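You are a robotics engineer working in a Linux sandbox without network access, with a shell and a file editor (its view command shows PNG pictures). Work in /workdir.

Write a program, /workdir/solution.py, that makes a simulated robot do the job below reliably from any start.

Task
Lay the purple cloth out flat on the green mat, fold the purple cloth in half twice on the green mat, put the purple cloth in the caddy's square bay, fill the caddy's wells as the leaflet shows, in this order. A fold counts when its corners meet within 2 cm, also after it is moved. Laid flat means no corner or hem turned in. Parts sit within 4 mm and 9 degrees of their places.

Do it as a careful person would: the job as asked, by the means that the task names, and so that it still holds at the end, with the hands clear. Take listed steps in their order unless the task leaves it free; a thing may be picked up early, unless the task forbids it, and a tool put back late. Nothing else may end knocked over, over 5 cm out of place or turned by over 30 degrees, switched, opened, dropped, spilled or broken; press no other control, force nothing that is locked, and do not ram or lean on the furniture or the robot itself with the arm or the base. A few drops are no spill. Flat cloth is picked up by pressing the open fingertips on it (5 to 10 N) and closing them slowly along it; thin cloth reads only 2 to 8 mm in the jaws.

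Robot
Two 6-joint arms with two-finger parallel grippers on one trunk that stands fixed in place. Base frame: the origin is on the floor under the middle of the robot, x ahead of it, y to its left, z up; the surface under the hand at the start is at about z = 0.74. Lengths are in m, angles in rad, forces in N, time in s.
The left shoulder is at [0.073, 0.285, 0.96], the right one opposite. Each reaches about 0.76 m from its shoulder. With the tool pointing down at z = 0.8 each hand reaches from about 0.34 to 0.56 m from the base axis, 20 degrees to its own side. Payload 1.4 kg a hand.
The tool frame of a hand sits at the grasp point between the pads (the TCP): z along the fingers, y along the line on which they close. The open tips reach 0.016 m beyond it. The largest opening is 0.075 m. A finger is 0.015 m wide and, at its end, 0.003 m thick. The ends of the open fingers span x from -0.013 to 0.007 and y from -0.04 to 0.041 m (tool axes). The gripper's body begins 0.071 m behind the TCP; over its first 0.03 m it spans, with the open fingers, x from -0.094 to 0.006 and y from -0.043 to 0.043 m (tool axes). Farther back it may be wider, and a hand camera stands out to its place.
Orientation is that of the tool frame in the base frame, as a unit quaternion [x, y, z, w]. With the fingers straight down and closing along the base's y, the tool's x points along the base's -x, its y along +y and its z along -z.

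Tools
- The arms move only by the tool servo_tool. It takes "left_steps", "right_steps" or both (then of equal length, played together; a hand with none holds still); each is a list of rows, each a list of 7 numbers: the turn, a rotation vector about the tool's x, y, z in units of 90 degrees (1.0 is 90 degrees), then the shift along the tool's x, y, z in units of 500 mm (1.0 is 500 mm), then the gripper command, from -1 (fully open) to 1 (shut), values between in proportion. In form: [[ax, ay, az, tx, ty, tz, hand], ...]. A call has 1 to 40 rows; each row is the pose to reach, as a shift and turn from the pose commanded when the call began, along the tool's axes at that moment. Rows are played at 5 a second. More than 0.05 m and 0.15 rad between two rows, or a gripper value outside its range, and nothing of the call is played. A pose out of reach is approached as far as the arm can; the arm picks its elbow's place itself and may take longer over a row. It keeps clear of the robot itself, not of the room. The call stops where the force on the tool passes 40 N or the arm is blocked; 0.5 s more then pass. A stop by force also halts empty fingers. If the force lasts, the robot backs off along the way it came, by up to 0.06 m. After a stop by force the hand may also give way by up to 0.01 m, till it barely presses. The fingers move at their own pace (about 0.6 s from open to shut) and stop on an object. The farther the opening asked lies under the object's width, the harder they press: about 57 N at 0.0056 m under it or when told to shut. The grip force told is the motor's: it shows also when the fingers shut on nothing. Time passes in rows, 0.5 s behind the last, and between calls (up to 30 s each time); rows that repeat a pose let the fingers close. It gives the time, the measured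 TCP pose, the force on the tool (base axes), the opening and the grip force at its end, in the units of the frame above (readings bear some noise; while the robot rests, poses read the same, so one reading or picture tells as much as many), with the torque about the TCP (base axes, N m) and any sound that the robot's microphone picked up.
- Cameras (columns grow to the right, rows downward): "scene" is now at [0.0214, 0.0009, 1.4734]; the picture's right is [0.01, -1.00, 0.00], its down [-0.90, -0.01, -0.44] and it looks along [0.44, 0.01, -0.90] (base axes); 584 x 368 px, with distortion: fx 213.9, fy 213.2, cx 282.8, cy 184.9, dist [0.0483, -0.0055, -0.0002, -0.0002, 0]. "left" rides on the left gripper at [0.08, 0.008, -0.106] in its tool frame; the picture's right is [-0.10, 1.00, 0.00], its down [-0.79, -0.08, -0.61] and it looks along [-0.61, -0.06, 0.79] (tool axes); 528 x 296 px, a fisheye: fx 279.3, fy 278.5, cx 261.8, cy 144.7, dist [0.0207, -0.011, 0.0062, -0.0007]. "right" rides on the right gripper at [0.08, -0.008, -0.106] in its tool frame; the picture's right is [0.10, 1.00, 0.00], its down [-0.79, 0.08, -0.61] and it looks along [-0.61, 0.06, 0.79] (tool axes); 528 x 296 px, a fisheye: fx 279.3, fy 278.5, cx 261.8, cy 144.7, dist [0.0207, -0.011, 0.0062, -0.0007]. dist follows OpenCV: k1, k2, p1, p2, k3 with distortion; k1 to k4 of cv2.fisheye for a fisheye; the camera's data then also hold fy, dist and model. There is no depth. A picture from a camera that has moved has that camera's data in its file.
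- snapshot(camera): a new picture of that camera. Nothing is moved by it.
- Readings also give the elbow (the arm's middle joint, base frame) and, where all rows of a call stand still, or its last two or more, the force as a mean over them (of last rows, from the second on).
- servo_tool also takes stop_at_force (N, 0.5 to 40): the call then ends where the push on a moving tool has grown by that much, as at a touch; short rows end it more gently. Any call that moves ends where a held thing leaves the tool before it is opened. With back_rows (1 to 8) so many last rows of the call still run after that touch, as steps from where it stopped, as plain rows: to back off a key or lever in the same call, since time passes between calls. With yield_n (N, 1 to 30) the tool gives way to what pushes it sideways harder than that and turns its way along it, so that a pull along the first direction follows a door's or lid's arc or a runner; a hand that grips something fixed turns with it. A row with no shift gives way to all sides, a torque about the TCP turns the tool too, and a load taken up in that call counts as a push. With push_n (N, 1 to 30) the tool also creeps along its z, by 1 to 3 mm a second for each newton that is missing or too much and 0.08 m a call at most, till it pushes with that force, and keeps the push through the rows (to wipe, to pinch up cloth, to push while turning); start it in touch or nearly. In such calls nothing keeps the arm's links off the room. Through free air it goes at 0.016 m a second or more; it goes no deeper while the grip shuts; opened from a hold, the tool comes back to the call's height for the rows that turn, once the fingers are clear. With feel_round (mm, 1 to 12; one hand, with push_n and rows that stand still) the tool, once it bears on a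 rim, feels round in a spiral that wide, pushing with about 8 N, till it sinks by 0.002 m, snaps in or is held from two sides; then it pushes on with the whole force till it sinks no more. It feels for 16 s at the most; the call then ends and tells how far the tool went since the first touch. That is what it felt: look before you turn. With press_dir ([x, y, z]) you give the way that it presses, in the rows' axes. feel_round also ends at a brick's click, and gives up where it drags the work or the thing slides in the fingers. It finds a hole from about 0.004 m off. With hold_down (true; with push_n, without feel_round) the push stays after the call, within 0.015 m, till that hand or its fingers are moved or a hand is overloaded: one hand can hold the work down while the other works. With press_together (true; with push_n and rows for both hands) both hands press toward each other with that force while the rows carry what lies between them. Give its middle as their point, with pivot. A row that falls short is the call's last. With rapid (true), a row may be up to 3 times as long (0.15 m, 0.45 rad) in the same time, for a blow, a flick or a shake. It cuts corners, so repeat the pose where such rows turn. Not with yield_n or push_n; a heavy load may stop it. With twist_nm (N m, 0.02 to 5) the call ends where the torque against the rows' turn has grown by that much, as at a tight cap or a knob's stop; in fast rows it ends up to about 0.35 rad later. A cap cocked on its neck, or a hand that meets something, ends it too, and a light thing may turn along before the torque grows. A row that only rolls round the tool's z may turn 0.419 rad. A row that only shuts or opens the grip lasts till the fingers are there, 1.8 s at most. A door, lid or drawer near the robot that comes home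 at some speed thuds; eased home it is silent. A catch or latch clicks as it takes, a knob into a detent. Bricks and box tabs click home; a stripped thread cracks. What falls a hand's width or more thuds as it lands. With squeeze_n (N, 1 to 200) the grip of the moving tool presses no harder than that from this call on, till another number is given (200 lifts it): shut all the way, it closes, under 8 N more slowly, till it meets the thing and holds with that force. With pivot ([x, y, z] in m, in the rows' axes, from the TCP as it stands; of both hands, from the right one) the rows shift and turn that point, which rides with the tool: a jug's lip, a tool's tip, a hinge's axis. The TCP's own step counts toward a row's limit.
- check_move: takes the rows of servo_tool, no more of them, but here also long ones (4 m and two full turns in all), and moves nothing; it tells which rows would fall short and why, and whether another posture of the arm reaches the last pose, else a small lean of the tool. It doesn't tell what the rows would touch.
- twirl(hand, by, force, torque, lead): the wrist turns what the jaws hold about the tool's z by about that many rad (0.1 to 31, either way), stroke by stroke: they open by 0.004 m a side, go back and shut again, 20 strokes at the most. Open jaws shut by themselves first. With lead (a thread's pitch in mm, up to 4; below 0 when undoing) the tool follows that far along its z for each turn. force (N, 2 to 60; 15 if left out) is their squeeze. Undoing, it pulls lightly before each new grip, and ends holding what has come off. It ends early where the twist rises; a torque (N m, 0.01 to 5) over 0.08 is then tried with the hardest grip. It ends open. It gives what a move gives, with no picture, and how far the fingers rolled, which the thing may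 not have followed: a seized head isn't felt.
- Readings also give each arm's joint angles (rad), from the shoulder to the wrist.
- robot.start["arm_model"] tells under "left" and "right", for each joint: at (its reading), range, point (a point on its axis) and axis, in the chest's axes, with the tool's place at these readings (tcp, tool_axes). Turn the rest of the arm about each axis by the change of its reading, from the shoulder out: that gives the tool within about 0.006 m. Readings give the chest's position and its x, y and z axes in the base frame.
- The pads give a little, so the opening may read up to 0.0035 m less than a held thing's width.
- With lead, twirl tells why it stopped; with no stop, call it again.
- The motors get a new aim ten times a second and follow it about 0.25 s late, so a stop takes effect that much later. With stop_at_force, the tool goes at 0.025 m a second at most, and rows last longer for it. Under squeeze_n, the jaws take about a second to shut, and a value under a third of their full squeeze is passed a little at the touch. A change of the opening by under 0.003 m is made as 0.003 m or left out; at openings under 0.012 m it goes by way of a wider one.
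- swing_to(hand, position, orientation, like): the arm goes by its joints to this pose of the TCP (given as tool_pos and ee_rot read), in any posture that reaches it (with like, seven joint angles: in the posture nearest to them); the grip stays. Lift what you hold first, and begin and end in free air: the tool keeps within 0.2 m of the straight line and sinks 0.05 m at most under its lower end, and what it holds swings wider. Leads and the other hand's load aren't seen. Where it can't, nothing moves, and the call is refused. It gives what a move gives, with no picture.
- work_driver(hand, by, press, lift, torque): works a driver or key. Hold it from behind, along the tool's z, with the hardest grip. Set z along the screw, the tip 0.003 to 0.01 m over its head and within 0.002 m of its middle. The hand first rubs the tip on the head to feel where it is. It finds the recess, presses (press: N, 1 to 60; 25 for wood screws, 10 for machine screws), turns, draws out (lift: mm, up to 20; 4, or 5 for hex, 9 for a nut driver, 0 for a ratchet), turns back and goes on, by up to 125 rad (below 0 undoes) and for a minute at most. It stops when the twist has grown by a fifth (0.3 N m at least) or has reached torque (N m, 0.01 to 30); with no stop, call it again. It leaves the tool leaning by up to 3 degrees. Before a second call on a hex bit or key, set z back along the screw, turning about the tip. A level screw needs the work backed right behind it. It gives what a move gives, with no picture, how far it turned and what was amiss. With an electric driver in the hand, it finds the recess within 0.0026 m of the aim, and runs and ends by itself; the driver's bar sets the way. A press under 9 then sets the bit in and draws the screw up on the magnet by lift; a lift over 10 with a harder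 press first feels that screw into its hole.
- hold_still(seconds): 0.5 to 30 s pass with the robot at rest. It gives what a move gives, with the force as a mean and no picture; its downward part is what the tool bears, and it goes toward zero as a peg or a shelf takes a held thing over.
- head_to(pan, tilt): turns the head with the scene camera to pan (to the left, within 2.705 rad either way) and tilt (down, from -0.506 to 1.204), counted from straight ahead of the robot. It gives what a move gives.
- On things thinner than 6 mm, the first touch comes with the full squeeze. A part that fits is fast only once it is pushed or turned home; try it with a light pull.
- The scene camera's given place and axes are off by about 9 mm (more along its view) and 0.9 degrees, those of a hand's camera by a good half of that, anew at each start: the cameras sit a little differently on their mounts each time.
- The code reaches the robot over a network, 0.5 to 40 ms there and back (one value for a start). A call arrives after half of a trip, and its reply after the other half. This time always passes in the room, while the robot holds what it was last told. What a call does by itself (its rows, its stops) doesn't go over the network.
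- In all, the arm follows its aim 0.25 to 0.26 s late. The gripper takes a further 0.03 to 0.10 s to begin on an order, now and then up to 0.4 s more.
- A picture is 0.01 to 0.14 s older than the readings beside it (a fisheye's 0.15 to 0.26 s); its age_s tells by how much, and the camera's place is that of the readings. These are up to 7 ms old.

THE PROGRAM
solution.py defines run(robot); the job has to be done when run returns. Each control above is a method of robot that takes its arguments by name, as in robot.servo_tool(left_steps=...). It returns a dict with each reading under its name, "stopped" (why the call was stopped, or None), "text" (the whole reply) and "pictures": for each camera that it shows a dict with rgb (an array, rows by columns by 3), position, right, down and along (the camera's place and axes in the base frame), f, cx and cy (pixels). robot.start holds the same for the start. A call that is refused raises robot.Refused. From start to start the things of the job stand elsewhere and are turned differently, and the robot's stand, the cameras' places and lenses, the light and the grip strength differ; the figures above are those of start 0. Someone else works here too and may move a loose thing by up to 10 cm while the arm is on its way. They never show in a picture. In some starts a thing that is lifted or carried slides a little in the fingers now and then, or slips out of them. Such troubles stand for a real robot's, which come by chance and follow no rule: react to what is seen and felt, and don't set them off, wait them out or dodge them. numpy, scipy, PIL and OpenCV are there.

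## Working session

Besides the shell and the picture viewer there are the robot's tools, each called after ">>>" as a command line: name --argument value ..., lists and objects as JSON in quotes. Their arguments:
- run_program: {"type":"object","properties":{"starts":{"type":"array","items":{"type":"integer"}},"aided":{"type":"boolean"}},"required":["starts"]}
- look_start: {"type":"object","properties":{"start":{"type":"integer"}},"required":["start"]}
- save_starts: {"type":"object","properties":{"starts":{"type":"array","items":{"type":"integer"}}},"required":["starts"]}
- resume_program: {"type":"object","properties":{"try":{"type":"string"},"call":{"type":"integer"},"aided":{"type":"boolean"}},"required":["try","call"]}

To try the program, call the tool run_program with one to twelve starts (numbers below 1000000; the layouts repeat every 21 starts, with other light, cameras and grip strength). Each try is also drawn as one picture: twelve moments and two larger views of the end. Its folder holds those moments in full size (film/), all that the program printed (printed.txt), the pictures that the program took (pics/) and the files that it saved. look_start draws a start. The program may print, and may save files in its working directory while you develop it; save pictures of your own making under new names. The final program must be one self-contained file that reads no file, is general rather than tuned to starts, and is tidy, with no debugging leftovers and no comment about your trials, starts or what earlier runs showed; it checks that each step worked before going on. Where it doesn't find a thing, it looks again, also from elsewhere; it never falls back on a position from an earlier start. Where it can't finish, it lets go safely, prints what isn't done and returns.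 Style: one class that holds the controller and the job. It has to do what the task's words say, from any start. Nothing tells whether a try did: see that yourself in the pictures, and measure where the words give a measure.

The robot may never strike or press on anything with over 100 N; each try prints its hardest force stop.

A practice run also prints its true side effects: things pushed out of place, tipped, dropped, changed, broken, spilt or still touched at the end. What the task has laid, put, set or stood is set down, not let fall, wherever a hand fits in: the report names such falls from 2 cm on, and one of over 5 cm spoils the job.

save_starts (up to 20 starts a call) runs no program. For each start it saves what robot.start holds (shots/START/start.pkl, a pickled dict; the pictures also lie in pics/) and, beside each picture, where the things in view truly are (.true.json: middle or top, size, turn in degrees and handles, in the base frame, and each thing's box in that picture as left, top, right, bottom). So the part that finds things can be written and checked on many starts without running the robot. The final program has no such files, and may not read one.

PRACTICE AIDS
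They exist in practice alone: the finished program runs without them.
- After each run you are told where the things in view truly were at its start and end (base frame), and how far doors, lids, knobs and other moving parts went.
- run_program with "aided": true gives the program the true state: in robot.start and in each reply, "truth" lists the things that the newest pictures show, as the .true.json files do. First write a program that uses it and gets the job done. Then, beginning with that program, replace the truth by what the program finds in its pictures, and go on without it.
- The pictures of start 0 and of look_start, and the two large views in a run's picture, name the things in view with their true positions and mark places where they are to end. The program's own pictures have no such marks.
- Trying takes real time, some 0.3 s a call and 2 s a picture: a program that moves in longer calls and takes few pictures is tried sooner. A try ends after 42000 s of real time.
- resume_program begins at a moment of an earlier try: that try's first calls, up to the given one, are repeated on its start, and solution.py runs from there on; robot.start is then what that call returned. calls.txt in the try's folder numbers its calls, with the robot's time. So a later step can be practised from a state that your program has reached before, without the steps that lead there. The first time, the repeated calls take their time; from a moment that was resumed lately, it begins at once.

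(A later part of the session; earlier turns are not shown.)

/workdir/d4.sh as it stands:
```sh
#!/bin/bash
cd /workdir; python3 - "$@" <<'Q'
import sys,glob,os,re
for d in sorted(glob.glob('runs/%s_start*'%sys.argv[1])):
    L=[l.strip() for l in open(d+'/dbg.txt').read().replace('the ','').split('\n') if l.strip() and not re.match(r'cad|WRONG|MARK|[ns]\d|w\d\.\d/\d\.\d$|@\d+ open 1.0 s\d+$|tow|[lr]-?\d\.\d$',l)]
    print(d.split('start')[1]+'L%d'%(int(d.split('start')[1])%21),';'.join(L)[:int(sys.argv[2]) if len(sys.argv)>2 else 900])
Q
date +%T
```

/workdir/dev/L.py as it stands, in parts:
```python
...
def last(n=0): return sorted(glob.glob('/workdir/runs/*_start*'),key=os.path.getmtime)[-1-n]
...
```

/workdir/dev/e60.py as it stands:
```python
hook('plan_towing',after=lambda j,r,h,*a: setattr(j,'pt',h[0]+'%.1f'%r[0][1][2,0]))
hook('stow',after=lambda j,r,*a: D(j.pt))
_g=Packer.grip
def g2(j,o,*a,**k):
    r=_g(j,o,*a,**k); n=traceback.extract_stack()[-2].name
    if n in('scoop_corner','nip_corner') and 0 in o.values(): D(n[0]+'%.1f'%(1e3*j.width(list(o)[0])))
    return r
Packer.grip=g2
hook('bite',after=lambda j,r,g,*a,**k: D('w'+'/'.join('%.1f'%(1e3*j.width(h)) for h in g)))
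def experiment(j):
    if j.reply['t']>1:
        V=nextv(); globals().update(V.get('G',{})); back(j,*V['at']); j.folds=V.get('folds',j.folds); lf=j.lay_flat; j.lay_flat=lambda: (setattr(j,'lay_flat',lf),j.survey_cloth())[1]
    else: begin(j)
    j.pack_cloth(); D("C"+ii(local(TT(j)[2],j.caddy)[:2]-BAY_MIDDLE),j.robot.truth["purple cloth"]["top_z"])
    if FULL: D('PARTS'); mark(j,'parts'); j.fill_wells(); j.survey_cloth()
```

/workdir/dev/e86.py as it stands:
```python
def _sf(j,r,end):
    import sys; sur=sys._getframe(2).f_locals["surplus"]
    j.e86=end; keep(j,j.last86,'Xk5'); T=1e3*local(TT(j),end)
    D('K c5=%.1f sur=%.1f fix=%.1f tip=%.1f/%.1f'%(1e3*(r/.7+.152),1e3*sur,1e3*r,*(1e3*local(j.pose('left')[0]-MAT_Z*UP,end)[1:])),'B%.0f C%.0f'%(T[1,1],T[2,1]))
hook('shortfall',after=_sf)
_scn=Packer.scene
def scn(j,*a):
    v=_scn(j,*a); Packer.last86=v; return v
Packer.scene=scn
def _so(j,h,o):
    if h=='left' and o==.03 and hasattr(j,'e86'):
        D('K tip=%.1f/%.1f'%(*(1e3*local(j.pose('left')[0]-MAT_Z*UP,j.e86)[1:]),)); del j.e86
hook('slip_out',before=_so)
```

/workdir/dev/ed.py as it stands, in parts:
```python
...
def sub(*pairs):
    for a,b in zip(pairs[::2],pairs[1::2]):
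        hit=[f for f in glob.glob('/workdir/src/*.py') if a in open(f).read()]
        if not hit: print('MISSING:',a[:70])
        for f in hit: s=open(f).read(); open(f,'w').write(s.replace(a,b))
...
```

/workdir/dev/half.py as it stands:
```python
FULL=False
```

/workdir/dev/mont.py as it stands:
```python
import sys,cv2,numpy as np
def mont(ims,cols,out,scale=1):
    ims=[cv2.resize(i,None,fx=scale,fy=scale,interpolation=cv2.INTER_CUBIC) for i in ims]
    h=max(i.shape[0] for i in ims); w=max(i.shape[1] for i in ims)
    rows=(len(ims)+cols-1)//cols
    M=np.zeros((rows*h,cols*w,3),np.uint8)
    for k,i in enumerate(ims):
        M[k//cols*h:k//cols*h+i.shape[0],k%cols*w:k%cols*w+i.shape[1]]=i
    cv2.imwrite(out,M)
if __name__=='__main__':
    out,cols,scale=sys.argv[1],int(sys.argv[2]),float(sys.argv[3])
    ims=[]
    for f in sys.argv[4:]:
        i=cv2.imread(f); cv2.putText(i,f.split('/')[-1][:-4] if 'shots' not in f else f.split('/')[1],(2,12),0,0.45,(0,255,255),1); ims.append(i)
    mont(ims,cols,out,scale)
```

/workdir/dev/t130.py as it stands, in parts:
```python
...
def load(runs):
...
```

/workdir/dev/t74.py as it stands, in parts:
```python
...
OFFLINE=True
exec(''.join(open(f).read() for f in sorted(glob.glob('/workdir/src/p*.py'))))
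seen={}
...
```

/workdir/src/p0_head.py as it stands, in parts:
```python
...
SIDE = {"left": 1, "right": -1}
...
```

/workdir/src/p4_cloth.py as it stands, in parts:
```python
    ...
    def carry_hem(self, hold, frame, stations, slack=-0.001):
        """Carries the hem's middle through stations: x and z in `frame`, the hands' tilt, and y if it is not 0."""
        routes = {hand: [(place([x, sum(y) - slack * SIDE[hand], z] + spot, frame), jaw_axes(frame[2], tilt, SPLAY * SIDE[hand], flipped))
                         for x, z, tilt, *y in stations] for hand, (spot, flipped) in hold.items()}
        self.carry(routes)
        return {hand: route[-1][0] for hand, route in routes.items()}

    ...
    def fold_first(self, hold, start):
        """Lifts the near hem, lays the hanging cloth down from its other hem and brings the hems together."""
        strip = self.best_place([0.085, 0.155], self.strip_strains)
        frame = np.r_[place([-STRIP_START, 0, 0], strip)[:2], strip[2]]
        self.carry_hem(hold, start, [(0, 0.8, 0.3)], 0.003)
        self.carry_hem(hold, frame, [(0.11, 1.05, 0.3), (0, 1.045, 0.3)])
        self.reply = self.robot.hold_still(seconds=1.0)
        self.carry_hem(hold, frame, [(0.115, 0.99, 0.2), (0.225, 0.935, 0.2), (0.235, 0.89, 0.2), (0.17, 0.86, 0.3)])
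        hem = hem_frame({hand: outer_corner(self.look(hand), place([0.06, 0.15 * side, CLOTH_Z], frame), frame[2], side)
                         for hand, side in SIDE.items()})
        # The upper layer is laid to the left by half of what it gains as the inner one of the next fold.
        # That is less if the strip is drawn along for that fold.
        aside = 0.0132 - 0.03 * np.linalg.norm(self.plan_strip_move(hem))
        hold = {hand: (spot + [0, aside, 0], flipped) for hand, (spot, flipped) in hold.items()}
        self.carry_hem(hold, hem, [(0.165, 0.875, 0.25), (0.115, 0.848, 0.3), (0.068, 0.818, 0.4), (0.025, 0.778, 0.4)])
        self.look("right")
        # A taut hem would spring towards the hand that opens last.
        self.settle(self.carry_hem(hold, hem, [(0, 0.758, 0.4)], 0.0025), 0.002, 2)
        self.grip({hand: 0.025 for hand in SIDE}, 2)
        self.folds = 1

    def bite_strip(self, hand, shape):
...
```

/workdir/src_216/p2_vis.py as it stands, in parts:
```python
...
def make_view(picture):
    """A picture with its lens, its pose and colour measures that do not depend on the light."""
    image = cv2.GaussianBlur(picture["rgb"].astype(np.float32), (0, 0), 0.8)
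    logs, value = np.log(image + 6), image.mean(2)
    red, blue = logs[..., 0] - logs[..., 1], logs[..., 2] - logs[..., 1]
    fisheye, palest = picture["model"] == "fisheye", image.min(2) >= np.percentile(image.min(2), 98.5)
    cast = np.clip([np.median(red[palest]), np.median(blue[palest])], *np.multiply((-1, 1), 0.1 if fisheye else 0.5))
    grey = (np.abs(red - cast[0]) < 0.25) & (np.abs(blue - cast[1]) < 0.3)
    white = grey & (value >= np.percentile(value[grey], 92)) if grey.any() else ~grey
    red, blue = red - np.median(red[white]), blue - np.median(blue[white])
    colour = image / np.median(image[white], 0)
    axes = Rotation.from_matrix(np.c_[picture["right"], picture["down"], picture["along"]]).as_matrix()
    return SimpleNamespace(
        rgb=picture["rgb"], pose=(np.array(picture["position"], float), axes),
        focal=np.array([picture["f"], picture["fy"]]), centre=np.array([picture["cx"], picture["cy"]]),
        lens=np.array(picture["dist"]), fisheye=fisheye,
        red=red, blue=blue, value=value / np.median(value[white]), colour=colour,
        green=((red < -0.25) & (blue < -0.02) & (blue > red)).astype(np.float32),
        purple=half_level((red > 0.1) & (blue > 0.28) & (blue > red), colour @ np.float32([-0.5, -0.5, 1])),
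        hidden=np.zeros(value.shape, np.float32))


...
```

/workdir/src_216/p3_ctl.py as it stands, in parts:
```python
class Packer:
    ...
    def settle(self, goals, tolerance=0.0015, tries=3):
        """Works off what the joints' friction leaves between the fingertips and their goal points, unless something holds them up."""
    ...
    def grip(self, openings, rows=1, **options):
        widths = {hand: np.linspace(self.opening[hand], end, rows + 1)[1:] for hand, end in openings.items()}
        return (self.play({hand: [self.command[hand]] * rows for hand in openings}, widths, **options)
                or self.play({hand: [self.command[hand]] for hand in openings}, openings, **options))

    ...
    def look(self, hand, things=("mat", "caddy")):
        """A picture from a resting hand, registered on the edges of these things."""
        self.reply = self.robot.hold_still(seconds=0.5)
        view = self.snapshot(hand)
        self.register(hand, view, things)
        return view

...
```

View /workdir/view/a.png

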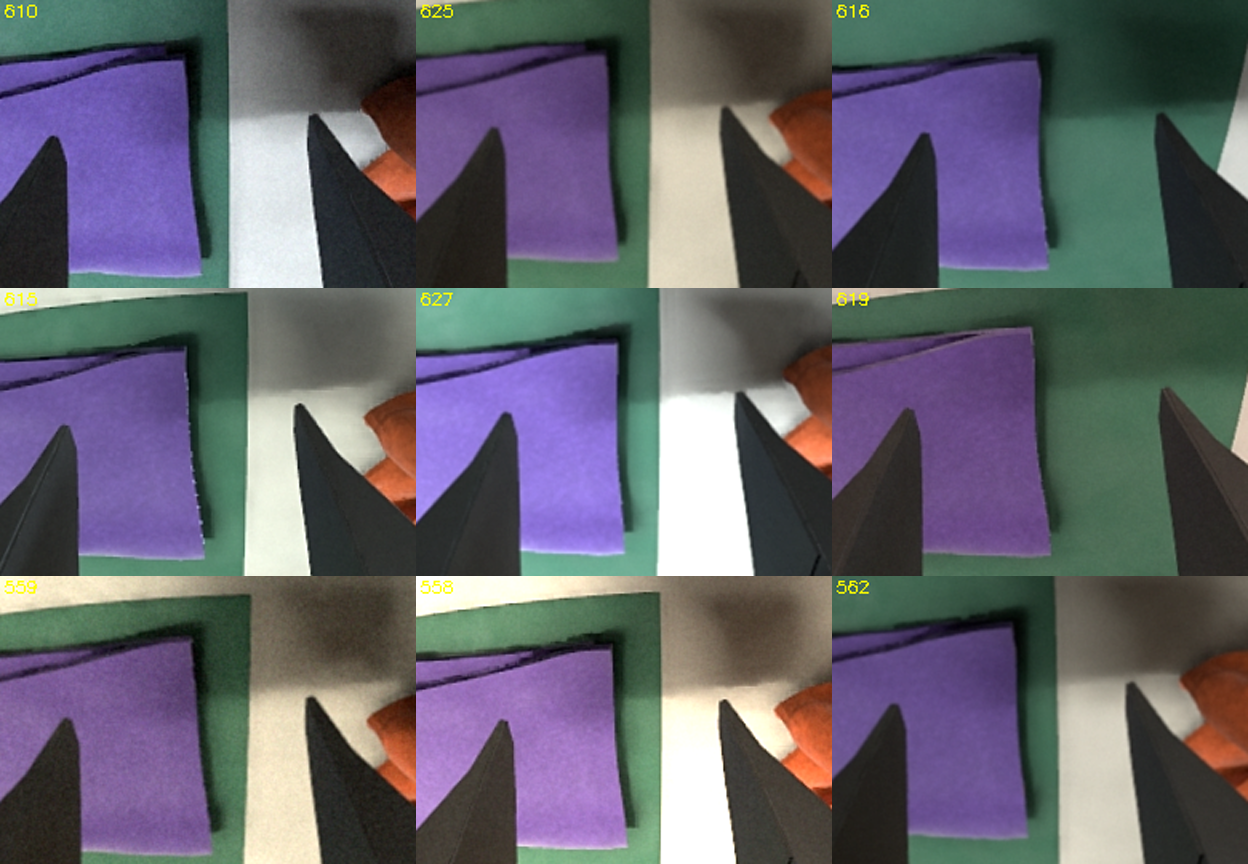

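```bash
cd /workdir && cat dev/ed.py && python3 - <<'Q'
import sys; sys.path.insert(0,'dev')
from ed import *
sub('aside = 0.0132 - 0.03 * np.linalg.norm','aside = 0.0105 - 0.022 * np.linalg.norm',
'''        self.carry_hem(hold, hem, [(0.165, 0.875, 0.25), (0.115, 0.848, 0.3), (0.068, 0.818, 0.4), (0.025, 0.778, 0.4)])
        self.look("right")
        # A taut hem would spring towards the hand that opens last.
        self.settle(self.carry_hem(hold, hem, [(0, 0.758, 0.4)], 0.0025), 0.002, 2)
        self.grip({hand: 0.025 for hand in SIDE}, 2)
''','''        self.carry_hem(hold, hem, [(0.165, 0.875, 0.25), (0.115, 0.848, 0.3), (0.068, 0.818, 0.4), (0.025, 0.778, 0.4)])
        self.look("right")
        self.settle(self.carry_hem(hold, hem, [(0, 0.758, 0.4)]), 0.002, 2)
        # The taut hem springs towards the hand that opens last.
        for hand in ("right", "left"):
            self.grip({hand: 0.025}, 2)
''')
Q
./mk.sh dev/cl.py dev/pa.py dev/ca.py dev/half.py dev/e60.py dev/e86.py; cat dev/ca.py; for r in 217 218 220 221 224; do ./d4.sh $r 900 | sed 's/ fix=[^ ]* tip=[^;]*//; s/K tip=[^;]*;//; s/ .*K c5[^;]*;/ /; s/PARTS.*//' ; done
```

```text
import glob
def sub(*pairs):
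    for a,b in zip(pairs[::2],pairs[1::2]):
        hit=[f for f in glob.glob('/workdir/src/*.py') if a in open(f).read()]
        if not hit: print('MISSING:',a[:70])
        for f in hit: s=open(f).read(); open(f,'w').write(s.replace(a,b))
def cut(a,z,b):
    hit=[f for f in glob.glob('/workdir/src/*.py') if a in open(f).read()]
    assert len(hit)==1,(a,hit); s=open(hit[0]).read(); i=s.index(a); k=s.index(z,i+1) if z else len(s)
    open(hit[0],'w').write(s[:i]+b+s[k:])
import re
def swap(name,new):
    for p in glob.glob('/workdir/src/*.py'):
        s=open(p).read(); m=re.search(r'^    def %s\(.*?(?=\n    def |\n    @|\n    # ----|\Z)'%name,s,re.S|re.M)
        if m: open(p,'w').write(s[:m.start()]+new+s[m.end()+(0 if new else 1):]); return
    print('MISSING',name)
NO ATTR last86 2228
NO ATTR pt 2212
def TT(j): return mine(j,j.robot.truth['purple cloth']['own_corners'])
def gaps(j,tag=''):
    P=np.round(local(TT(j),j.mat)*1e3).astype(int)[:,:2]; f=lambda v:'%d/%d'%tuple(v)
    D(tag+('A%s B%s'%(f(P[0]-P[3]),f(P[1]-P[2])) if j.folds==1 else 'A%s B%s D%s M%d'%(f(P[0]-P[2]),f(P[1]-P[2]),f(P[3]-P[2]),round(cdist(P,P).max()))))
def _sc(j,s):
    keep(j,s.view,'Xc%d'%j.folds); n=j.robot.n; pickle.dump(state(j),open(f'state_{n}.pkl','wb')); z=cloth_box(s,j.mat[2])[1]; c=j.robot.truth['purple cloth']; T=TT(j)
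    if c['lies_open']>.6: D('@%d'%n,'open',c['lies_open'],'s%.0f'%(1e3*np.linalg.norm(T-np.roll(T,1,0),axis=1).min())+('' if j.lies_flat(s) else ' NOTFLAT'))
    elif j.folds: gaps(j,'@%d '%n+('' if j.looks_folded(s) else 'ODD%s%.2f '%(ii(z),s.area/z.prod())))
hook('survey_cloth',after=_sc)

def begin(j):
    j.park(); j.find_mat(); true_mat(j); TC(j)
    for h in SIDE: j.calibrate(h); j.park(h)
    j.survey_table(); j.sheet=j.best_place([.15,.15],j.sheet_strains)
def bayshot(j):
    h='right'; j.rise(h); j.swing({h:j.viewpoint(h,place([.02,.061,.76],j.caddy),.3)},{h:FULL_OPENING}); keep(j,j.look(h),'XBay')
    D('C'+ii(local(TT(j)[2],j.caddy)[:2]-BAY_MIDDLE),'top',j.robot.truth['purple cloth']['top_z'])
def _t0(j,*a): j.snapshot('left'); j.T0=TT(j)
def _t1(j,r,h,raised,end,shift):
    T=TT(j); a=local(j.T0,end); b=local(T,r); D('tow%.0f'%(1e3*np.linalg.norm(shift))+ii(local(at_height(r,0),end)[:2])+'%.0fdeg'%np.degrees(r[2]-end[2]))
hook('tow_strip',before=_t0,after=_t1)
483L0 @151 A-4/6 B-5/5 D-7/-4 M10;w8.0;@177 A-5/15 B-1/9 D-4/0 M16;C(-76 60) 0.78
484L1 @139 A5/6 B-4/8 D4/1 M11;w8.0;@166 A2/16 B-3/12 D5/9 M16;C(-68 61) 0.78
485L2 @157 A6/6 B-1/10 D-1/0 M10;w7.8;@182 A-5/6 B-3/12 D-10/2 M12;C(-80 54) 0.778
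486L3 @149 A10/7 B0/11 D11/5 M13;w8.9;@176 A-1/-1 B0/10 D2/-1 M11;C(-88 51) 0.778
487L4 @155 A-2/0 B-3/9 D2/-1 M11;w8.8;@179 A-6/-2 B-1/6 D1/0 M9;C(-82 59) 0.777
488L5 @145 A-1/4 B-2/13 D10/11 M15;w8.3;@169 A-4/-2 B0/10 D5/-1 M13;C(-88 55) 0.783
489L6 @146 A18/12 B-2/10 D16/9 M22;w8.3;@172 A4/19 B-3/10 D12/11 M19;C(-78 63) 0.782
490L7 @171 A4/7 B-4/3 D0/-4 M12;w8.6;@195 A-3/5 B-7/-2 D-8/-10 M16;C(-75 68) 0.777
491L8 @147 A9/-1 B0/6 D6/-1 M11;w8.5;@172 A-1/-3 B0/6 D-2/-4 M10;C(-89 52) 0.779
492L9 @166 A11/12 B6/12 D3/8 M16;w7.2;@191 A-7/-2 B3/7 D-7/-4 M15;C(-73 79) 0.778
494L11 @147 A-1/7 B-1/7 D-2/-4 M11;w8.3;@171 A-7/3 B-1/5 D-7/-11 M17;C(-67 72) 0.782
495L12 @165 A6/9 B-5/-4 D1/-6 M17;w8.6;@190 A6/10 B-4/-5 D2/-9 M19;C(-61 69) 0.781
15:25:07
493L10 @148 A6/4 B-5/8 D4/2 M12;w8.4;@171 A-7/-2 B-3/8 D-8/-7 M16;C(-78 57) 0.778;
496L13 @141 A4/13 B-4/7 D-1/4 M14;w8.3;@165 A-2/13 B-3/7 D0/3 M13;C(-71 64) 0.78;
497L14 @149 A4/11 B-2/9 D9/10 M13;w8.3;@175 A-2/10 B-2/7 D5/5 M10;C(-82 60) 0.78;
498L15 @150 A0/2 B-6/8 D0/2 M10;w8.8;@173 A-6/1 B-3/8 D-2/4 M9;C(-84 51) 0.779;
499L16 @153 A4/10 B4/10 D3/9 M11;w8.8;@178 A-2/11 B1/9 D5/9 M11;C(-73 60) 0.779;
500L17 @152 A-2/8 B-8/6 D5/4 M13;w9.4;@175 A-8/3 B-5/11 D-2/0 M12;C(-83 56) 0.779;
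501L18 @141 A6/14 B-7/1 D-3/-1 M18;w8.5;@164 A-3/15 B-8/1 D-5/1 M15;C(-72 63) 0.778;
502L19 @170 A11/8 B0/8 D0/5 M14;w8.7;@194 A-2/4 B-2/8 D-4/1 M8;C(-58 78) 0.779;
503L20 @142 A6/7 B1/11 D7/6 M11;w8.1;@167 A-6/7 B-3/11 D-1/4 M11;C(-77 59) 0.781;
504L0 @148 A5/9 B-2/4 D1/-2 M12;w8.6;@172 A5/15 B-1/6 D6/2 M16;C(-63 73) 0.78;
513L9 @164 A-1/6 B1/8 D7/-2 M12;w7.7;@187 A1/10 B3/5 D7/1 M11;C(-62 83) 0.781;
515L11 @154 A7/18 B-2/9 D8/9 M19;w8.3;@180 A-4/14 B-2/4 D-4/0 M15;C(-85 60) 0.782;
15:25:07
525L0 @146 A8/-4 B-5/8 D-2/-6 M18;w6.5;@171 A9/-4 B3/5 D-1/-27 M32;C(-92 43) 0.801
526L1 @142 A7/4 B-1/4 D6/-3 M10;w8.3;@167 A-5/-4 B-1/-2 D-6/-10 M12;C(-67 70) 0.782
528L3 @176 A-10/6 B-12/6 D0/7 M13;w8.3;@202 A-10/13 B-7/12 D-1/14 M16;C(-81 54) 0.781
531L6 @141 A-1/-2 B-4/4 D-2/-12 M16;w9.6;@166 A-4/4 B-3/0 D-6/-11 M15;C(-50 81) 0.781
534L9 @222 A2/6 B-5/8 D0/2 M9;w8.1;@246 A-2/8 B-3/5 D-2/0 M8;C(-79 75) 0.784
537L12 @138 A-2/10 B-7/6 D-8/-4 M15;w8.5;@162 A-5/13 B-5/5 D-6/0 M14;C(-54 70) 0.778
540L15 @151 A14/11 B-3/4 D6/-3 M18;w9.0;@180 A0/0 B-1/-3 D-4/-14 M15;C(-87 60) 0.782
542L17 @146 A8/12 B-5/6 D7/7 M14;w8.7;@170 A3/10 B-3/3 D2/-1 M11;C(-75 69) 0.779
543L18 @143 A0/8 B-6/9 D0/4 M11;w8.1;@167 A-2/13 B-4/11 D2/6 M13;C(-72 59) 0.78
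544L19 @161 A0/3 B0/9 D0/3 M9;w8.8;@186 A0/8 B1/7 D4/3 M8;C(-69 80) 0.78
563L17 @150 A0/4 B-2/5 D8/-1 M12;w8.6;@175 A-4/0 B-1/6 D4/0 M8;C(-88 48) 0.781
565L19 @170 A1/11 B5/16 D4/16 M17;w7.8;@192 A-12/4 B1/9 D-8/7 M14;C(-66 69) 0.779
15:25:07
546L0 @145 A4/13 B0/10 D9/7 M14;w7.9;b -1/-1 0/0 -3/-2;t -6/-1 1/-1 -1/-1;@173 A-4/11 B0/8 D4/3 M12;C(-76 62) 0.78
547L1 @142 A7/12 B-1/9 D7/-8 M20;w9.0;b -2/0 0/0 -2/0;t 1/-2 2/-7 6/2;@170 A6/10 B1/1 D10/-6 M16;C(-63 77) 0.779
552L6 @138 A6/11 B-5/5 D2/-11 M22;w8.7;b -2/-1 0/0 -1/-1;t -1/4 0/0 9/7;@168 A2/14 B-5/5 D9/-4 M19;C(-61 73) 0.779
557L11 @148 A-2/7 B2/7 D-2/-2 M10;w8.5;b -1/-1 0/0 -4/-2;t -3/3 -1/0 4/7;@176 A-6/10 B-1/8 D-3/3 M12;C(-90 54) 0.782
558L12 @142 A0/8 B-3/9 D-4/2 M9;w8.7;b -1/-1 0/0 -1/-1;t 2/6 4/1 8/4;@171 A1/13 B1/10 D4/5 M13;C(-60 71) 0.781
559L13 @139 A1/5 B0/8 D1/0 M8;w8.1;b -1/-2 0/0 -4/-6;t -3/-1 4/0 5/5;@166 A-4/2 B4/8 D2/0 M10;C(-70 73) 0.781
562L16 @150 A5/4 B-1/11 D-1/4 M11;w8.9;b -1/-1 0/0 -1/-3;t -8/-1 0/0 1/1;@177 A-5/3 B-2/12 D-2/2 M12;C(-73 62) 0.779
564L18 @151 A-7/3 B-5/14 D4/6 M15;w9.2;b -3/1 0/1 -4/1;t -4/-2 0/2 -4/-3;@180 A-14/2 B-5/17 D-5/4 M18;C(-63 63) 0.786
566L20 @146 A-5/-1 B-3/13 D1/2 M14;w8.8;b -2/-3 1/0 -3/-3;t -3/-1 -1/-4 2/-4;@174 A-10/-5 B-3/9 D0/-4 M16;C(-75 65) 0.779
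567L0 @150 A-2/10 B-6/2 D-10/-6 M18;w8.4;b -1/-1 -1/-1 -1/-1;t -1/0 2/0 3/2;@178 A-4/10 B-5/1 D-10/-5 M16;C(-66 70) 0.78
578L11 @147 A24/6 B-2/12 D9/2 M27;w9.0;b -2/1 0/1 2/-2;t -9/-2 3/-2 5/2;@175 A13/7 B2/12 D13/5 M15;C(-80 64) 0.784
587L20 @143 A2/4 B0/12 D-4/2 M12;w8.0;b -2/-1 0/0 -3/-6;t -5/-2 0/-2 4/-4;@170 A-6/1 B-1/10 D-4/-6 M16;C(-82 64) 0.778
15:25:07
609L0 @151 A1/-2 B5/4 D6/-6 M10;w7.8;b 0/0 0/0 -3/-5;t 1/7 1/0 8/-1;@177 A1/5 B6/4 D9/-13 M20;C(-76 77) 0.78
610L1 @147 A9/4 B11/11 D-3/-2 M19;w8.5;b -2/0 0/1 -4/-2;t -5/2 0/-7 1/2;@177 A0/4 B10/5 D-8/-2 M19;C(-62 72) 0.778
611L2 @153 A8/9 B-1/5 D1/2 M12;w8.2;b -1/0 1/0 -1/-3;t -8/6 -3/4 -1/7;@185 A-1/15 B-3/9 D-1/6 M15;C(-79 61) 0.779
613L4 @151 A3/5 B3/5 D-3/-3 M10;w8.4;b -2/0 0/2 -4/-1;t -9/-3 0/0 -8/-9;@178 A-9/1 B2/7 D-14/-14 M26;C(-79 68) 0.78
615L6 @147 A-3/11 B4/5 D-6/-2 M13;w9.0;b -1/1 0/1 -2/0;t 0/4 3/-2 5/6;@174 A-5/15 B6/4 D-4/4 M16;C(-54 69) 0.78
616L7 @177 A4/11 B6/11 D-3/6 M13;w9.0;b -2/-1 -1/-1 -2/-4;t -6/0 -3/-2 2/1;@206 A-4/12 B1/8 D-3/3 M13;C(-76 66) 0.779
619L10 @152 A3/8 B-5/4 D6/-6 M15;w7.8;b -1/1 1/1 -2/1;t 2/6 2/2 7/4;@179 A4/15 B-1/7 D11/-1 M17;C(-63 74) 0.78
620L11 @156 A2/5 B-1/3 D0/-5 M10;w7.8;b -2/0 0/1 -2/-2;t -2/8 -1/4 1/4;@184 A-4/14 B-1/9 D-1/-2 M16;C(-80 66) 0.782
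621L12 @147 A-3/5 B-6/18 D-3/9 M19;w9.5;b -1/1 0/1 -2/-1;t -3/-3 1/-2 7/-2;@174 A-7/3 B-6/17 D2/7 M18;C(-67 61) 0.783
623L14 @154 A9/12 B-1/5 D5/-1 M15;w8.7;b -1/-1 0/0 0/-3;t -5/-2 -3/-4 0/2;@180 A3/10 B-4/1 D5/-2 M12;C(-73 70) 0.783
625L16 @154 A0/3 B11/11 D-3/3 M16;w8.7;b -2/1 -1/1 -4/-1;t -5/1 0/1 1/3;@184 A-6/5 B11/13 D-4/4 M19;C(-77 65) 0.778
627L18 @145 A11/9 B-3/8 D-2/4 M14;w8.3;b -2/1 0/1 -3/1;t -11/2 0/0 0/1;@172 A-3/12 B-4/9 D-5/6 M12;C(-67 61) 0.779
15:25:07
```

>>> run_program --starts '[630,631,636,641,642,643,646,648,650,633,635,644]' --aided true

```text
start 630: the program ran to its end; ended at 283 s after 183 calls; force stops 0; side effects: none; picture: runs/225_start630/film.png
truly, at the start (base frame, m): purple cloth middle [0.394, -0.103, 0.749], its own corners [[0.497, -0.137, 0.762], [0.211, -0.103, 0.766], [0.267, -0.099, 0.748], [0.549, -0.03, 0.743]], 43% lying open; green mat top [0.376, 0.191, 0.741], turned -77.0 degrees; caddy's square bay top [0.517, -0.268, 0.745], turned -77.0 degrees; wax tin middle [0.315, -0.39, 0.76], turned 96.0 degrees; chrome paste tin middle [0.383, -0.455, 0.76], turned -109.0 degrees; alloy polish bottle middle [0.378, -0.337, 0.782], turned -143.0 degrees; touch-up paint bottle middle [0.245, -0.412, 0.77], turned -130.0 degrees; visor spray bottle middle [0.303, -0.475, 0.785], turned 6.0 degrees; saddle soap bottle middle [0.279, -0.33, 0.78], turned 141.0 degrees; spoke brush middle [0.24, -0.201, 0.777], turned -31.0 degrees; caddy middle [0.531, -0.327, 0.755], turned -77.0 degrees
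truly, at the end (base frame, m):

start 631: the program ran to its end; ended at 292 s after 177 calls; force stops 0; side effects: none; picture: runs/225_start631/film.png
truly, at the start (base frame, m): purple cloth middle [0.424, -0.208, 0.749], its own corners [[0.522, -0.254, 0.762], [0.242, -0.185, 0.766], [0.299, -0.187, 0.748], [0.587, -0.154, 0.743]], 43% lying open; green mat top [0.443, 0.086, 0.741], turned -84.0 degrees; caddy's square bay top [0.526, -0.386, 0.745], turned -84.0 degrees; wax tin middle [0.265, -0.42, 0.76], turned 27.0 degrees; chrome paste tin middle [0.364, -0.424, 0.76], turned 151.0 degrees; alloy polish bottle middle [0.278, -0.541, 0.782], turned 158.0 degrees; touch-up paint bottle middle [0.348, -0.5, 0.77], turned -160.0 degrees; visor spray bottle middle [0.312, -0.651, 0.785], turned 32.0 degrees; saddle soap bottle middle [0.374, -0.335, 0.78], turned 28.0 degrees; spoke brush middle [0.405, -0.608, 0.777], turned 71.0 degrees; caddy middle [0.532, -0.446, 0.755], turned -84.0 degrees
truly, at the end (base frame, m):

start 636: the program ran to its end; ended at 292 s after 178 calls; force stops 0; side effects: none; picture: runs/225_start636/film.png
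truly, at the start (base frame, m): purple cloth middle [0.402, -0.211, 0.749], its own corners [[0.491, -0.272, 0.762], [0.225, -0.161, 0.766], [0.281, -0.172, 0.748], [0.571, -0.183, 0.743]], 43% lying open; green mat top [0.465, 0.076, 0.741], turned -92.0 degrees; caddy's square bay top [0.475, -0.403, 0.745], turned -92.0 degrees; wax tin middle [0.285, -0.437, 0.76], turned 117.0 degrees; chrome paste tin middle [0.298, -0.593, 0.76], turned 167.0 degrees; alloy polish bottle middle [0.216, -0.639, 0.782], turned -40.0 degrees; touch-up paint bottle middle [0.237, -0.309, 0.77], turned 69.0 degrees; visor spray bottle middle [0.25, -0.529, 0.785], turned 114.0 degrees; saddle soap bottle middle [0.312, -0.524, 0.78], turned -96.0 degrees; spoke brush middle [0.217, -0.38, 0.777], turned -76.0 degrees; caddy middle [0.473, -0.464, 0.755], turned -92.0 degrees
truly, at the end (base frame, m):

start 641: the program ran to its end; ended at 285 s after 175 calls; force stops 0; side effects: none; picture: runs/225_start641/film.png
truly, at the start (base frame, m): purple cloth middle [0.531, -0.209, 0.749], its own corners [[0.628, -0.255, 0.762], [0.349, -0.187, 0.766], [0.405, -0.189, 0.748], [0.693, -0.155, 0.743]], 43% lying open; green mat top [0.549, 0.085, 0.741], turned -83.0 degrees; caddy's square bay top [0.633, -0.387, 0.745], turned -83.0 degrees; wax tin middle [0.412, -0.489, 0.76], turned 68.0 degrees; chrome paste tin middle [0.462, -0.358, 0.76], turned -9.0 degrees; alloy polish bottle middle [0.499, -0.573, 0.782], turned 27.0 degrees; touch-up paint bottle middle [0.444, -0.639, 0.77], turned 32.0 degrees; visor spray bottle middle [0.435, -0.583, 0.785], turned -165.0 degrees; saddle soap bottle middle [0.396, -0.343, 0.78], turned -105.0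 degrees; spoke brush middle [0.495, -0.501, 0.777], turned 171.0 degrees
truly, at the end (base frame, m):

start 642: the program ran to its end; ended at 268 s after 172 calls; force stops 0; side effects: none; picture: runs/225_start642/film.png
truly, at the start (base frame, m): purple cloth middle [0.425, -0.22, 0.749], its own corners [[0.515, -0.279, 0.762], [0.247, -0.174, 0.766], [0.303, -0.184, 0.748], [0.593, -0.188, 0.743]], 43% lying open; green mat top [0.481, 0.069, 0.741], turned -91.0 degrees; caddy's square bay top [0.502, -0.41, 0.745], turned -91.0 degrees; wax tin middle [0.354, -0.432, 0.76], turned -89.0 degrees; chrome paste tin middle [0.328, -0.62, 0.76], turned 100.0 degrees; alloy polish bottle middle [0.352, -0.337, 0.782], turned -26.0 degrees; touch-up paint bottle middle [0.353, -0.501, 0.77], turned -58.0 degrees; visor spray bottle middle [0.259, -0.597, 0.785], turned 107.0 degrees; saddle soap bottle middle [0.26, -0.447, 0.78], turned 88.0 degrees; spoke brush middle [0.245, -0.385, 0.777], turned -16.0 degrees; caddy middle [0.501, -0.471, 0.755], turned -91.0 degrees
truly, at the end (base frame, m):

start 643: the program ran to its end; ended at 282 s after 168 calls; force stops 0; side effects: none; picture: runs/225_start643/film.png
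truly, at the start (base frame, m): purple cloth middle [0.466, -0.228, 0.749], its own corners [[0.565, -0.271, 0.762], [0.284, -0.21, 0.766], [0.341, -0.211, 0.748], [0.628, -0.17, 0.744]], 42% lying open; green mat top [0.499, 0.062, 0.741], turned -82.0 degrees; caddy's square bay top [0.593, -0.408, 0.745], turned -82.0 degrees; wax tin middle [0.367, -0.499, 0.76], turned 136.0 degrees; chrome paste tin middle [0.439, -0.627, 0.76], turned 69.0 degrees; alloy polish bottle middle [0.345, -0.366, 0.782], turned -81.0 degrees; touch-up paint bottle middle [0.451, -0.516, 0.77], turned -21.0 degrees; visor spray bottle middle [0.41, -0.563, 0.785], turned -87.0 degrees; saddle soap bottle middle [0.43, -0.404, 0.78], turned 171.0 degrees; spoke brush middle [0.334, -0.569, 0.777], turned 102.0 degrees; caddy middle [0.601, -0.469, 0.755], turned -82.0 degrees
truly, at the end (base frame, m):

start 646: the program ran to its end; ended at 296 s after 185 calls; force stops 0; side effects: none; picture: runs/225_start646/film.png
truly, at the start (base frame, m): purple cloth middle [0.491, -0.181, 0.749], its own corners [[0.589, -0.226, 0.762], [0.309, -0.16, 0.766], [0.366, -0.162, 0.748], [0.654, -0.126, 0.743]], 43% lying open; green mat top [0.507, 0.113, 0.741], turned -83.0 degrees; caddy's square bay top [0.595, -0.359, 0.745], turned -83.0 degrees; wax tin middle [0.443, -0.525, 0.76], turned 32.0 degrees; chrome paste tin middle [0.366, -0.461, 0.76], turned -83.0 degrees; alloy polish bottle middle [0.317, -0.226, 0.782], turned -176.0 degrees; touch-up paint bottle middle [0.447, -0.423, 0.77], turned -144.0 degrees; visor spray bottle middle [0.449, -0.604, 0.785], turned -143.0 degrees; saddle soap bottle middle [0.365, -0.397, 0.78], turned 143.0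 degrees; spoke brush middle [0.441, -0.335, 0.777], turned 30.0 degrees
truly, at the end (base frame, m):

start 648: the program ran to its end; ended at 284 s after 179 calls; force stops 0; side effects: none; picture: runs/225_start648/film.png
truly, at the start (base frame, m): purple cloth middle [0.41, -0.176, 0.749], its own corners [[0.506, -0.225, 0.762], [0.229, -0.147, 0.766], [0.286, -0.151, 0.748], [0.575, -0.128, 0.743]], 43% lying open; green mat top [0.439, 0.117, 0.741], turned -85.0 degrees; caddy's square bay top [0.506, -0.357, 0.745], turned -85.0 degrees; wax tin middle [0.338, -0.324, 0.76], turned -78.0 degrees; chrome paste tin middle [0.366, -0.425, 0.76], turned -81.0 degrees; alloy polish bottle middle [0.303, -0.437, 0.782], turned -162.0 degrees; touch-up paint bottle middle [0.307, -0.499, 0.77], turned 20.0 degrees; visor spray bottle middle [0.368, -0.494, 0.785], turned -38.0 degrees; saddle soap bottle middle [0.232, -0.352, 0.78], turned 24.0 degrees; spoke brush middle [0.323, -0.565, 0.777], turned 166.0 degrees; caddy middle [0.511, -0.418, 0.755], turned -85.0 degrees
truly, at the end (base frame, m):

start 650: the program ran to its end; ended at 619 s after 347 calls; force stops 0; side effects: none; picture: runs/225_start650/film.png
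truly, at the start (base frame, m): purple cloth middle [0.516, -0.191, 0.749], its own corners [[0.617, -0.229, 0.762], [0.333, -0.183, 0.766], [0.389, -0.181, 0.748], [0.674, -0.124, 0.743]], 43% lying open; green mat top [0.511, 0.104, 0.741], turned -79.0 degrees; caddy's square bay top [0.631, -0.36, 0.745], turned -79.0 degrees; wax tin middle [0.493, -0.434, 0.76], turned -71.0 degrees; chrome paste tin middle [0.487, -0.528, 0.76], turned -114.0 degrees; alloy polish bottle middle [0.471, -0.35, 0.782], turned 72.0 degrees; touch-up paint bottle middle [0.429, -0.458, 0.77], turned 133.0 degrees; visor spray bottle middle [0.402, -0.535, 0.785], turned 51.0 degrees; saddle soap bottle middle [0.359, -0.311, 0.78], turned 93.0 degrees; spoke brush middle [0.479, -0.604, 0.777], turned 114.0 degrees
truly, at the end (base frame, m):

start 633: the program ran to its end; ended at 297 s after 184 calls; force stops 0; side effects: none; picture: runs/225_start633/film.png
truly, at the start (base frame, m): purple cloth middle [0.547, 0.027, 0.749], its own corners [[0.631, -0.041, 0.762], [0.375, 0.091, 0.766], [0.43, 0.075, 0.748], [0.718, 0.041, 0.743]], 43% lying open; green mat top [0.633, 0.309, 0.741], turned -97.0 degrees; caddy's square bay top [0.605, -0.17, 0.745], turned -97.0 degrees; wax tin middle [0.457, -0.186, 0.76], turned -97.0 degrees; chrome paste tin middle [0.376, -0.358, 0.76], turned -109.0 degrees; alloy polish bottle middle [0.419, -0.284, 0.782], turned -168.0 degrees; touch-up paint bottle middle [0.451, -0.083, 0.77], turned -45.0 degrees; visor spray bottle middle [0.367, -0.117, 0.785], turned 2.0 degrees; saddle soap bottle middle [0.354, -0.186, 0.78], turned 33.0 degrees; spoke brush middle [0.329, -0.271, 0.777], turned 82.0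 degrees; caddy middle [0.598, -0.231, 0.755], turned -97.0 degrees
truly, at the end (base frame, m):

start 635: the program ran to its end; ended at 293 s after 186 calls; force stops 0; side effects: none; picture: runs/225_start635/film.png
truly, at the start (base frame, m): purple cloth middle [0.496, 0.03, 0.749], its own corners [[0.598, -0.005, 0.762], [0.313, 0.033, 0.766], [0.369, 0.036, 0.748], [0.652, 0.101, 0.743]], 43% lying open; green mat top [0.483, 0.324, 0.741], turned -77.0 degrees; caddy's square bay top [0.616, -0.136, 0.745], turned -77.0 degrees; wax tin middle [0.434, -0.325, 0.76], turned 78.0 degrees; chrome paste tin middle [0.519, -0.397, 0.76], turned 119.0 degrees; alloy polish bottle middle [0.332, -0.085, 0.782], turned -128.0 degrees; touch-up paint bottle middle [0.457, -0.171, 0.77], turned 120.0 degrees; visor spray bottle middle [0.402, -0.161, 0.785], turned -155.0 degrees; saddle soap bottle middle [0.453, -0.089, 0.78], turned -150.0 degrees; spoke brush middle [0.43, -0.229, 0.777], turned -91.0 degrees
truly, at the end (base frame, m):

start 644: the program ran to its end; ended at 292 s after 183 calls; force stops 1, the hardest at 46 N; side effects: none; picture: runs/225_start644/film.png
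truly, at the start (base frame, m): purple cloth middle [0.511, 0.047, 0.749], its own corners [[0.604, -0.008, 0.762], [0.332, 0.086, 0.766], [0.388, 0.079, 0.748], [0.678, 0.085, 0.743]], 43% lying open; green mat top [0.557, 0.338, 0.741], turned -89.0 degrees; caddy's square bay top [0.596, -0.14, 0.745], turned -89.0 degrees; wax tin middle [0.418, -0.08, 0.76], turned -17.0 degrees; chrome paste tin middle [0.442, -0.241, 0.76], turned 85.0 degrees; alloy polish bottle middle [0.447, -0.323, 0.782], turned -72.0 degrees; touch-up paint bottle middle [0.341, -0.212, 0.77], turned 87.0 degrees; visor spray bottle middle [0.353, -0.359, 0.785], turned 80.0 degrees; saddle soap bottle middle [0.401, -0.165, 0.78], turned -20.0 degrees; spoke brush middle [0.331, -0.023, 0.777], turned 53.0 degrees; caddy middle [0.597, -0.201, 0.755], turned -89.0 degrees
truly, at the end (base frame, m):
```

```bash
cd /workdir && ./d4.sh 225 500 | sed 's/ fix=[^ ]* tip=[^;]*//; s/K tip=[^;]*;//'; cd dev; python3 t130.py 225
```

```text
630L0 @78 open 0.99 s285;@111 A-3/15 B-2/11;w7.0;K c5=155.7 sur=9.4;@151 A-2/12 B2/12 D-1/10 M12;w8.1;@178 A-9/15 B2/14 D3/13 M17;C(-70 63) 0.779
631L1 @112 A1/15 B1/10;w6.4;K c5=157.8 sur=8.2;@145 A9/7 B2/10 D-3/1 M13;w8.5;@172 A2/5 B5/10 D-3/0 M13;C(-64 70) 0.779
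633L3 @76 open 0.96 s274;@111 A-10/15 B1/11;w6.4;K c5=150.0 sur=7.7;@150 A-2/4 B-1/12 D7/10 M12;w9.0;@179 A-6/-2 B0/10 D0/-1 M13;C(-88 56) 0.78
635L5 @77 open 0.99 s293;@112 A2/14 B1/9;w8.1;K c5=152.9 sur=6.0;@155 A5/9 B12/12 D-8/3 M22;w7.8;@181 A-4/3 B10/6 D-11/-2 M22;C(-67 75) 0.781
636L6 @112 A1/15 B-2/11;w6.6;K c5=160.1 sur=7.5;@147 A4/8 B-1/10 D8/5 M10;w8.4;@173 A0/18 B-1/13 D6/10 M18;C(-68 65) 0.78
641L11 @112 A2/12 B-2/9;w6.3;K c5=150.3 sur=6.1;@146 A1/4 B-2/9 D0/0 M9;w7.5;@170 A-13/-2 B-3/9 D-11/-3 M15;C(-76 67) 0.782
642L12 @75 open 0.99 s282;@108 A1/12 B-3/9;w6.5;K c5=154.1 sur=6.4;@142 A4/5 B-3/6 D-3/1 M8;w8.1;@167 A-4/10 B-4/6 D-2/1 M11;C(-66 72) 0.78
643L13 @76 open 0.98 s287;@108 A-3/16 B-2/9;w5.3;K c5=160.0 sur=7.2;@139 A1/5 B2/10 D4/3 M10;w8.4;@163 A-3/8 B1/8 D2/-1 M10;C(-76 70) 0.779
644L14 !93 1r force on tool passe;@115 A-3/11 B1/7;w9.1;K c5=154.8 sur=3.6;@152 A7/9 B0/7 D10/4 M11;w8.8;@178 A5/17 B-1/10 D8/7 M18;C(-71 65) 0.786
646L16 @112 A-2/15 B-3/9;w7.0;K c5=161.1 sur=6.8;@155 A4/3 B3/-2 D3/-6 M9;w8.5;@180 A6/5 B4/-8 D10/-10 M16;C(-70 65) 0.78
648L18 @79 open 0.99 s280;@111 A-1/20 B-1/16;w6.2;K c5=159.3 sur=13.6;@146 A3/4 B-1/16 D0/4 M16;w7.8;@174 A-8/2 B-3/17 D-5/5 M17;C(-76 57) 0.776
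650L20 right hand missed its corner of cloth;!164 4r held thing left too;cloth slipped out of fingers;right hand missed its corner of cloth;right hand missed its corner of cloth;EXC Trouble('cloth could not be laid flat') ['experiment:2224', 'pack_cloth:1724', 'lay_flat:1720']
15:50:19
notow 6 f1 [ 0.2 15.  -1.5 10.7] [1.7 2.7 1.3 2.5]
 mat [ 3.7  5.5 -0.5 10.2  1.   2.3 11. ] [2.7 1.5 1.9 3.  3.9 1.8 2.7]
 bay [-4.3  6.8 -0.8 10.5 -2.2  2.  14. ] [5.  6.3 3.1 3.6 5.3 4.3 2.9]
 inc [-8.   1.3 -0.3  0.3 -3.2 -0.3  3. ] [3.6 5.3 1.6 1.5 4.  2.9 3.1]
tow 5 f1 [-3.2 14.  -0.4  9.4] [3.9 1.5 1.7 1.5]
 mat [ 2.4  7.4  3.2  8.2  2.2  4.2 13.2] [3.7 3.4 4.6 5.5 6.3 5.9 4.5]
 bay [-1.6  7.6  3.   6.4  2.   1.4 17.2] [6.  7.3 3.9 7.6 7.4 7.9 2.9]
 inc [-4.   0.2 -0.2 -1.8 -0.2 -2.8  4. ] [3.8 5.5 1.2 3.8 5.  5.3 3. ]
```

View /workdir/runs/225_start650/film.png

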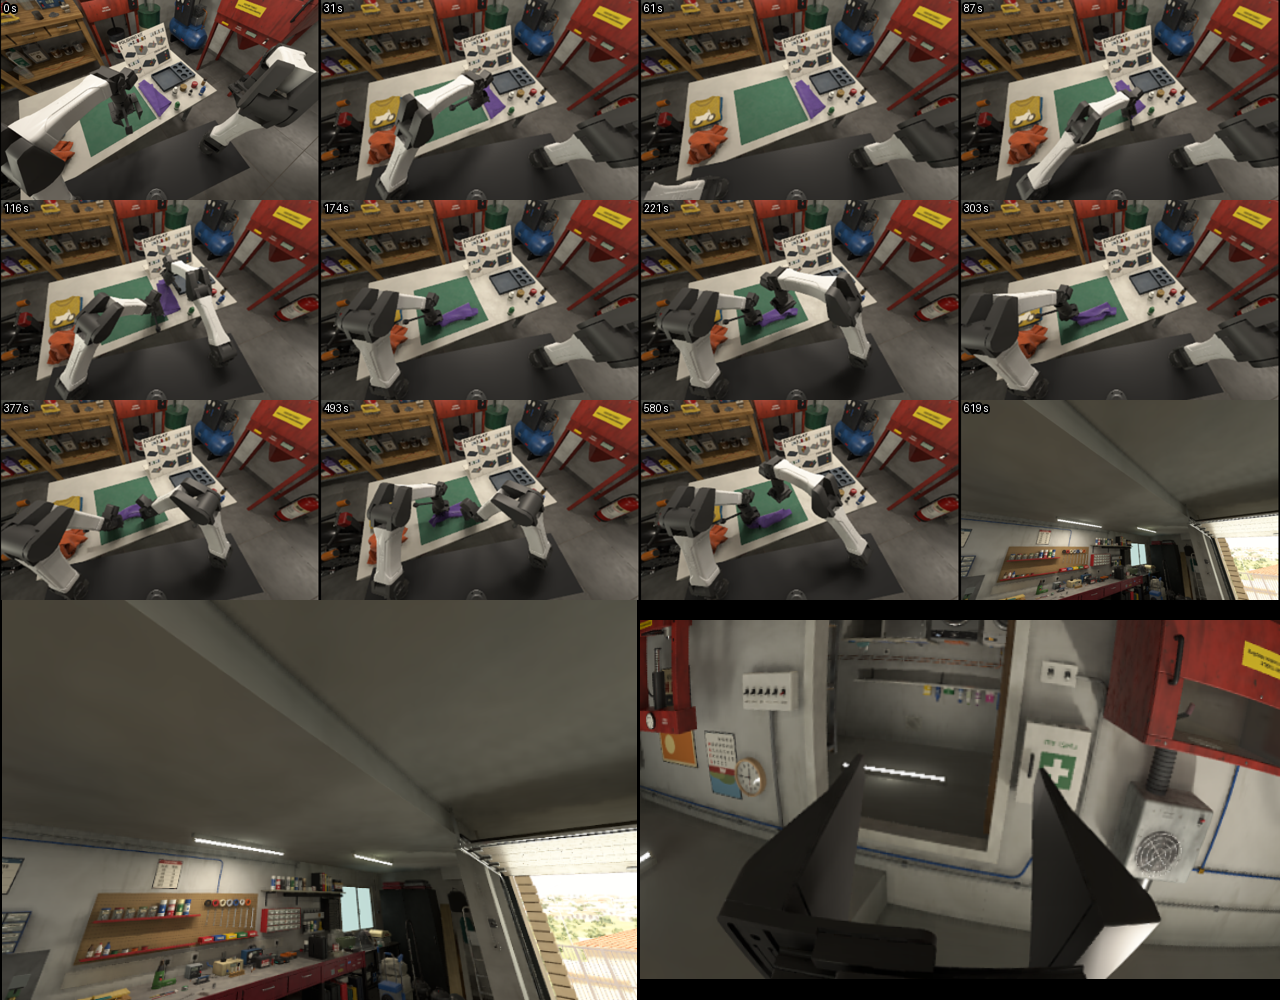

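```bash
cd /workdir && cat runs/225_start650/dbg.txt | tr '\n' ';'; cd dev; python3 - <<'Q'
import pickle
L=pickle.load(open('/workdir/runs/225_start650/log.pkl','rb'))
print([(e['n'],e.get('tag','')[:14]) for e in L if e['n']>45])
Q
```

```text
cad(-2 3 1);n4.1;n4.0;n4.7;s0.0;s4.0;s0.0;n0.2;the right hand missed its corner of the cloth;n4.0;s2.5;!164 4r held thing left too;the cloth slipped out of the fingers;n3.2;s0.0;s3.4;n3.8;n0.0;the right hand missed its corner of the cloth;n3.4;s0.0;s6.8;s0.0;n4.3;n3.2;n0.7;the right hand missed its corner of the cloth;EXC Trouble('the cloth could not be laid flat') ['experiment:2224', 'pack_cloth:1724', 'lay_flat:1720'];MARK end 342 t 613;[(46, 'inspect_corner'), (50, 'nip_corner l50'), (59, 'inspect_corner'), (63, 'nip_corner r63'), (82, 'Xc0'), (85, 'inspect_corner'), (89, 'nip_corner l89'), (97, 'inspect_corner'), (101, 'scoop_corner r'), (125, 'nip_corner r12'), (139, 'Xc0'), (142, 'inspect_corner'), (146, 'nip_corner l14'), (153, 'inspect_corner'), (157, 'scoop_corner r'), (175, 'Xc0'), (178, 'inspect_corner'), (182, 'nip_corner l18'), (190, 'inspect_corner'), (194, 'scoop_corner r'), (214, 'Xc0'), (217, 'inspect_corner'), (221, 'nip_corner l22'), (231, 'inspect_corner'), (235, 'nip_corner r23'), (251, 'Xc0'), (254, 'inspect_corner'), (258, 'nip_corner l25'), (266, 'inspect_corner'), (270, 'scoop_corner r'), (291, 'nip_corner r29'), (305, 'Xc0'), (308, 'inspect_corner'), (312, 'nip_corner l31'), (322, 'inspect_corner'), (326, 'nip_corner r32')]
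```

```bash
cd /workdir/dev && cat > t135.py <<'Q'
import sys,glob,pickle,cv2,numpy as np
sys.path.insert(0,'/workdir')
from mont import *
OFFLINE=True
exec(''.join(open(f).read() for f in sorted(glob.glob('/workdir/src/p*.py'))))
ims=[]
for d in sorted(sum((glob.glob('/workdir/runs/'+p) for p in sys.argv[1].split(',')),[])):
  for e in pickle.load(open(d+'/log.pkl','rb')):
    if str(e['n']) in sys.argv[2].split(',') or e.get('tag') in sys.argv[2].split(','):
        i=np.clip(e['pic']['rgb'][...,::-1]*1.4,0,255).astype(np.uint8).copy()
        c=[t for t in e['truth'] or [] if t['name']=='purple cloth']
        p=e['pic']; k=1
        if e['cam']=='scene' and c:
            P=np.array(c[0]['own_corners']+[c[0]['middle']])-p['position']; Z=P@np.array([p['right'],p['down'],p['along']]).T; uv=Z[:,:2]/Z[:,2:]; uv=uv*(1+.048*(uv**2).sum(1,keepdims=True))*p['f']+[p['cx'],p['cy']]
            x0,y0=(uv[-1]-[66,37]).astype(int); i=cv2.resize(i[y0:y0+74,x0:x0+132],None,fx=4,fy=4,interpolation=cv2.INTER_CUBIC)
            for n,u in zip('ABCD',uv): cv2.putText(i,n,tuple(((u-[x0,y0])*4).astype(int)+[-3,6]),0,.45,(0,255,255))
        cv2.putText(i,d.split('start')[1]+' '+e.get('tag','')[:8]+' %d'%e['n'],(2,12),0,.45,(0,255,255)); ims.append(i)
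mont(ims,int(sys.argv[3]),'/workdir/view/a.png',float(sys.argv[4]))
Q
python3 t135.py 225_start650 59,63,Xc0 3 0.85
```

```text
Traceback (most recent call last):
  File "/workdir/dev/t135.py", line 14, in <module>
    P=np.array(c[0]['own_corners']+[c[0]['middle']])-p['position']; Z=P@np.array([p['right'],p['down'],p['along']]).T; uv=Z[:,:2]/Z[:,2:]; uv=uv*(1+.048*(uv**2).sum(1,keepdims=True))*p['f']+[p['cx'],p['cy']]
                                    ~~~~^^^^^^^^^^
KeyError: 'middle'
```

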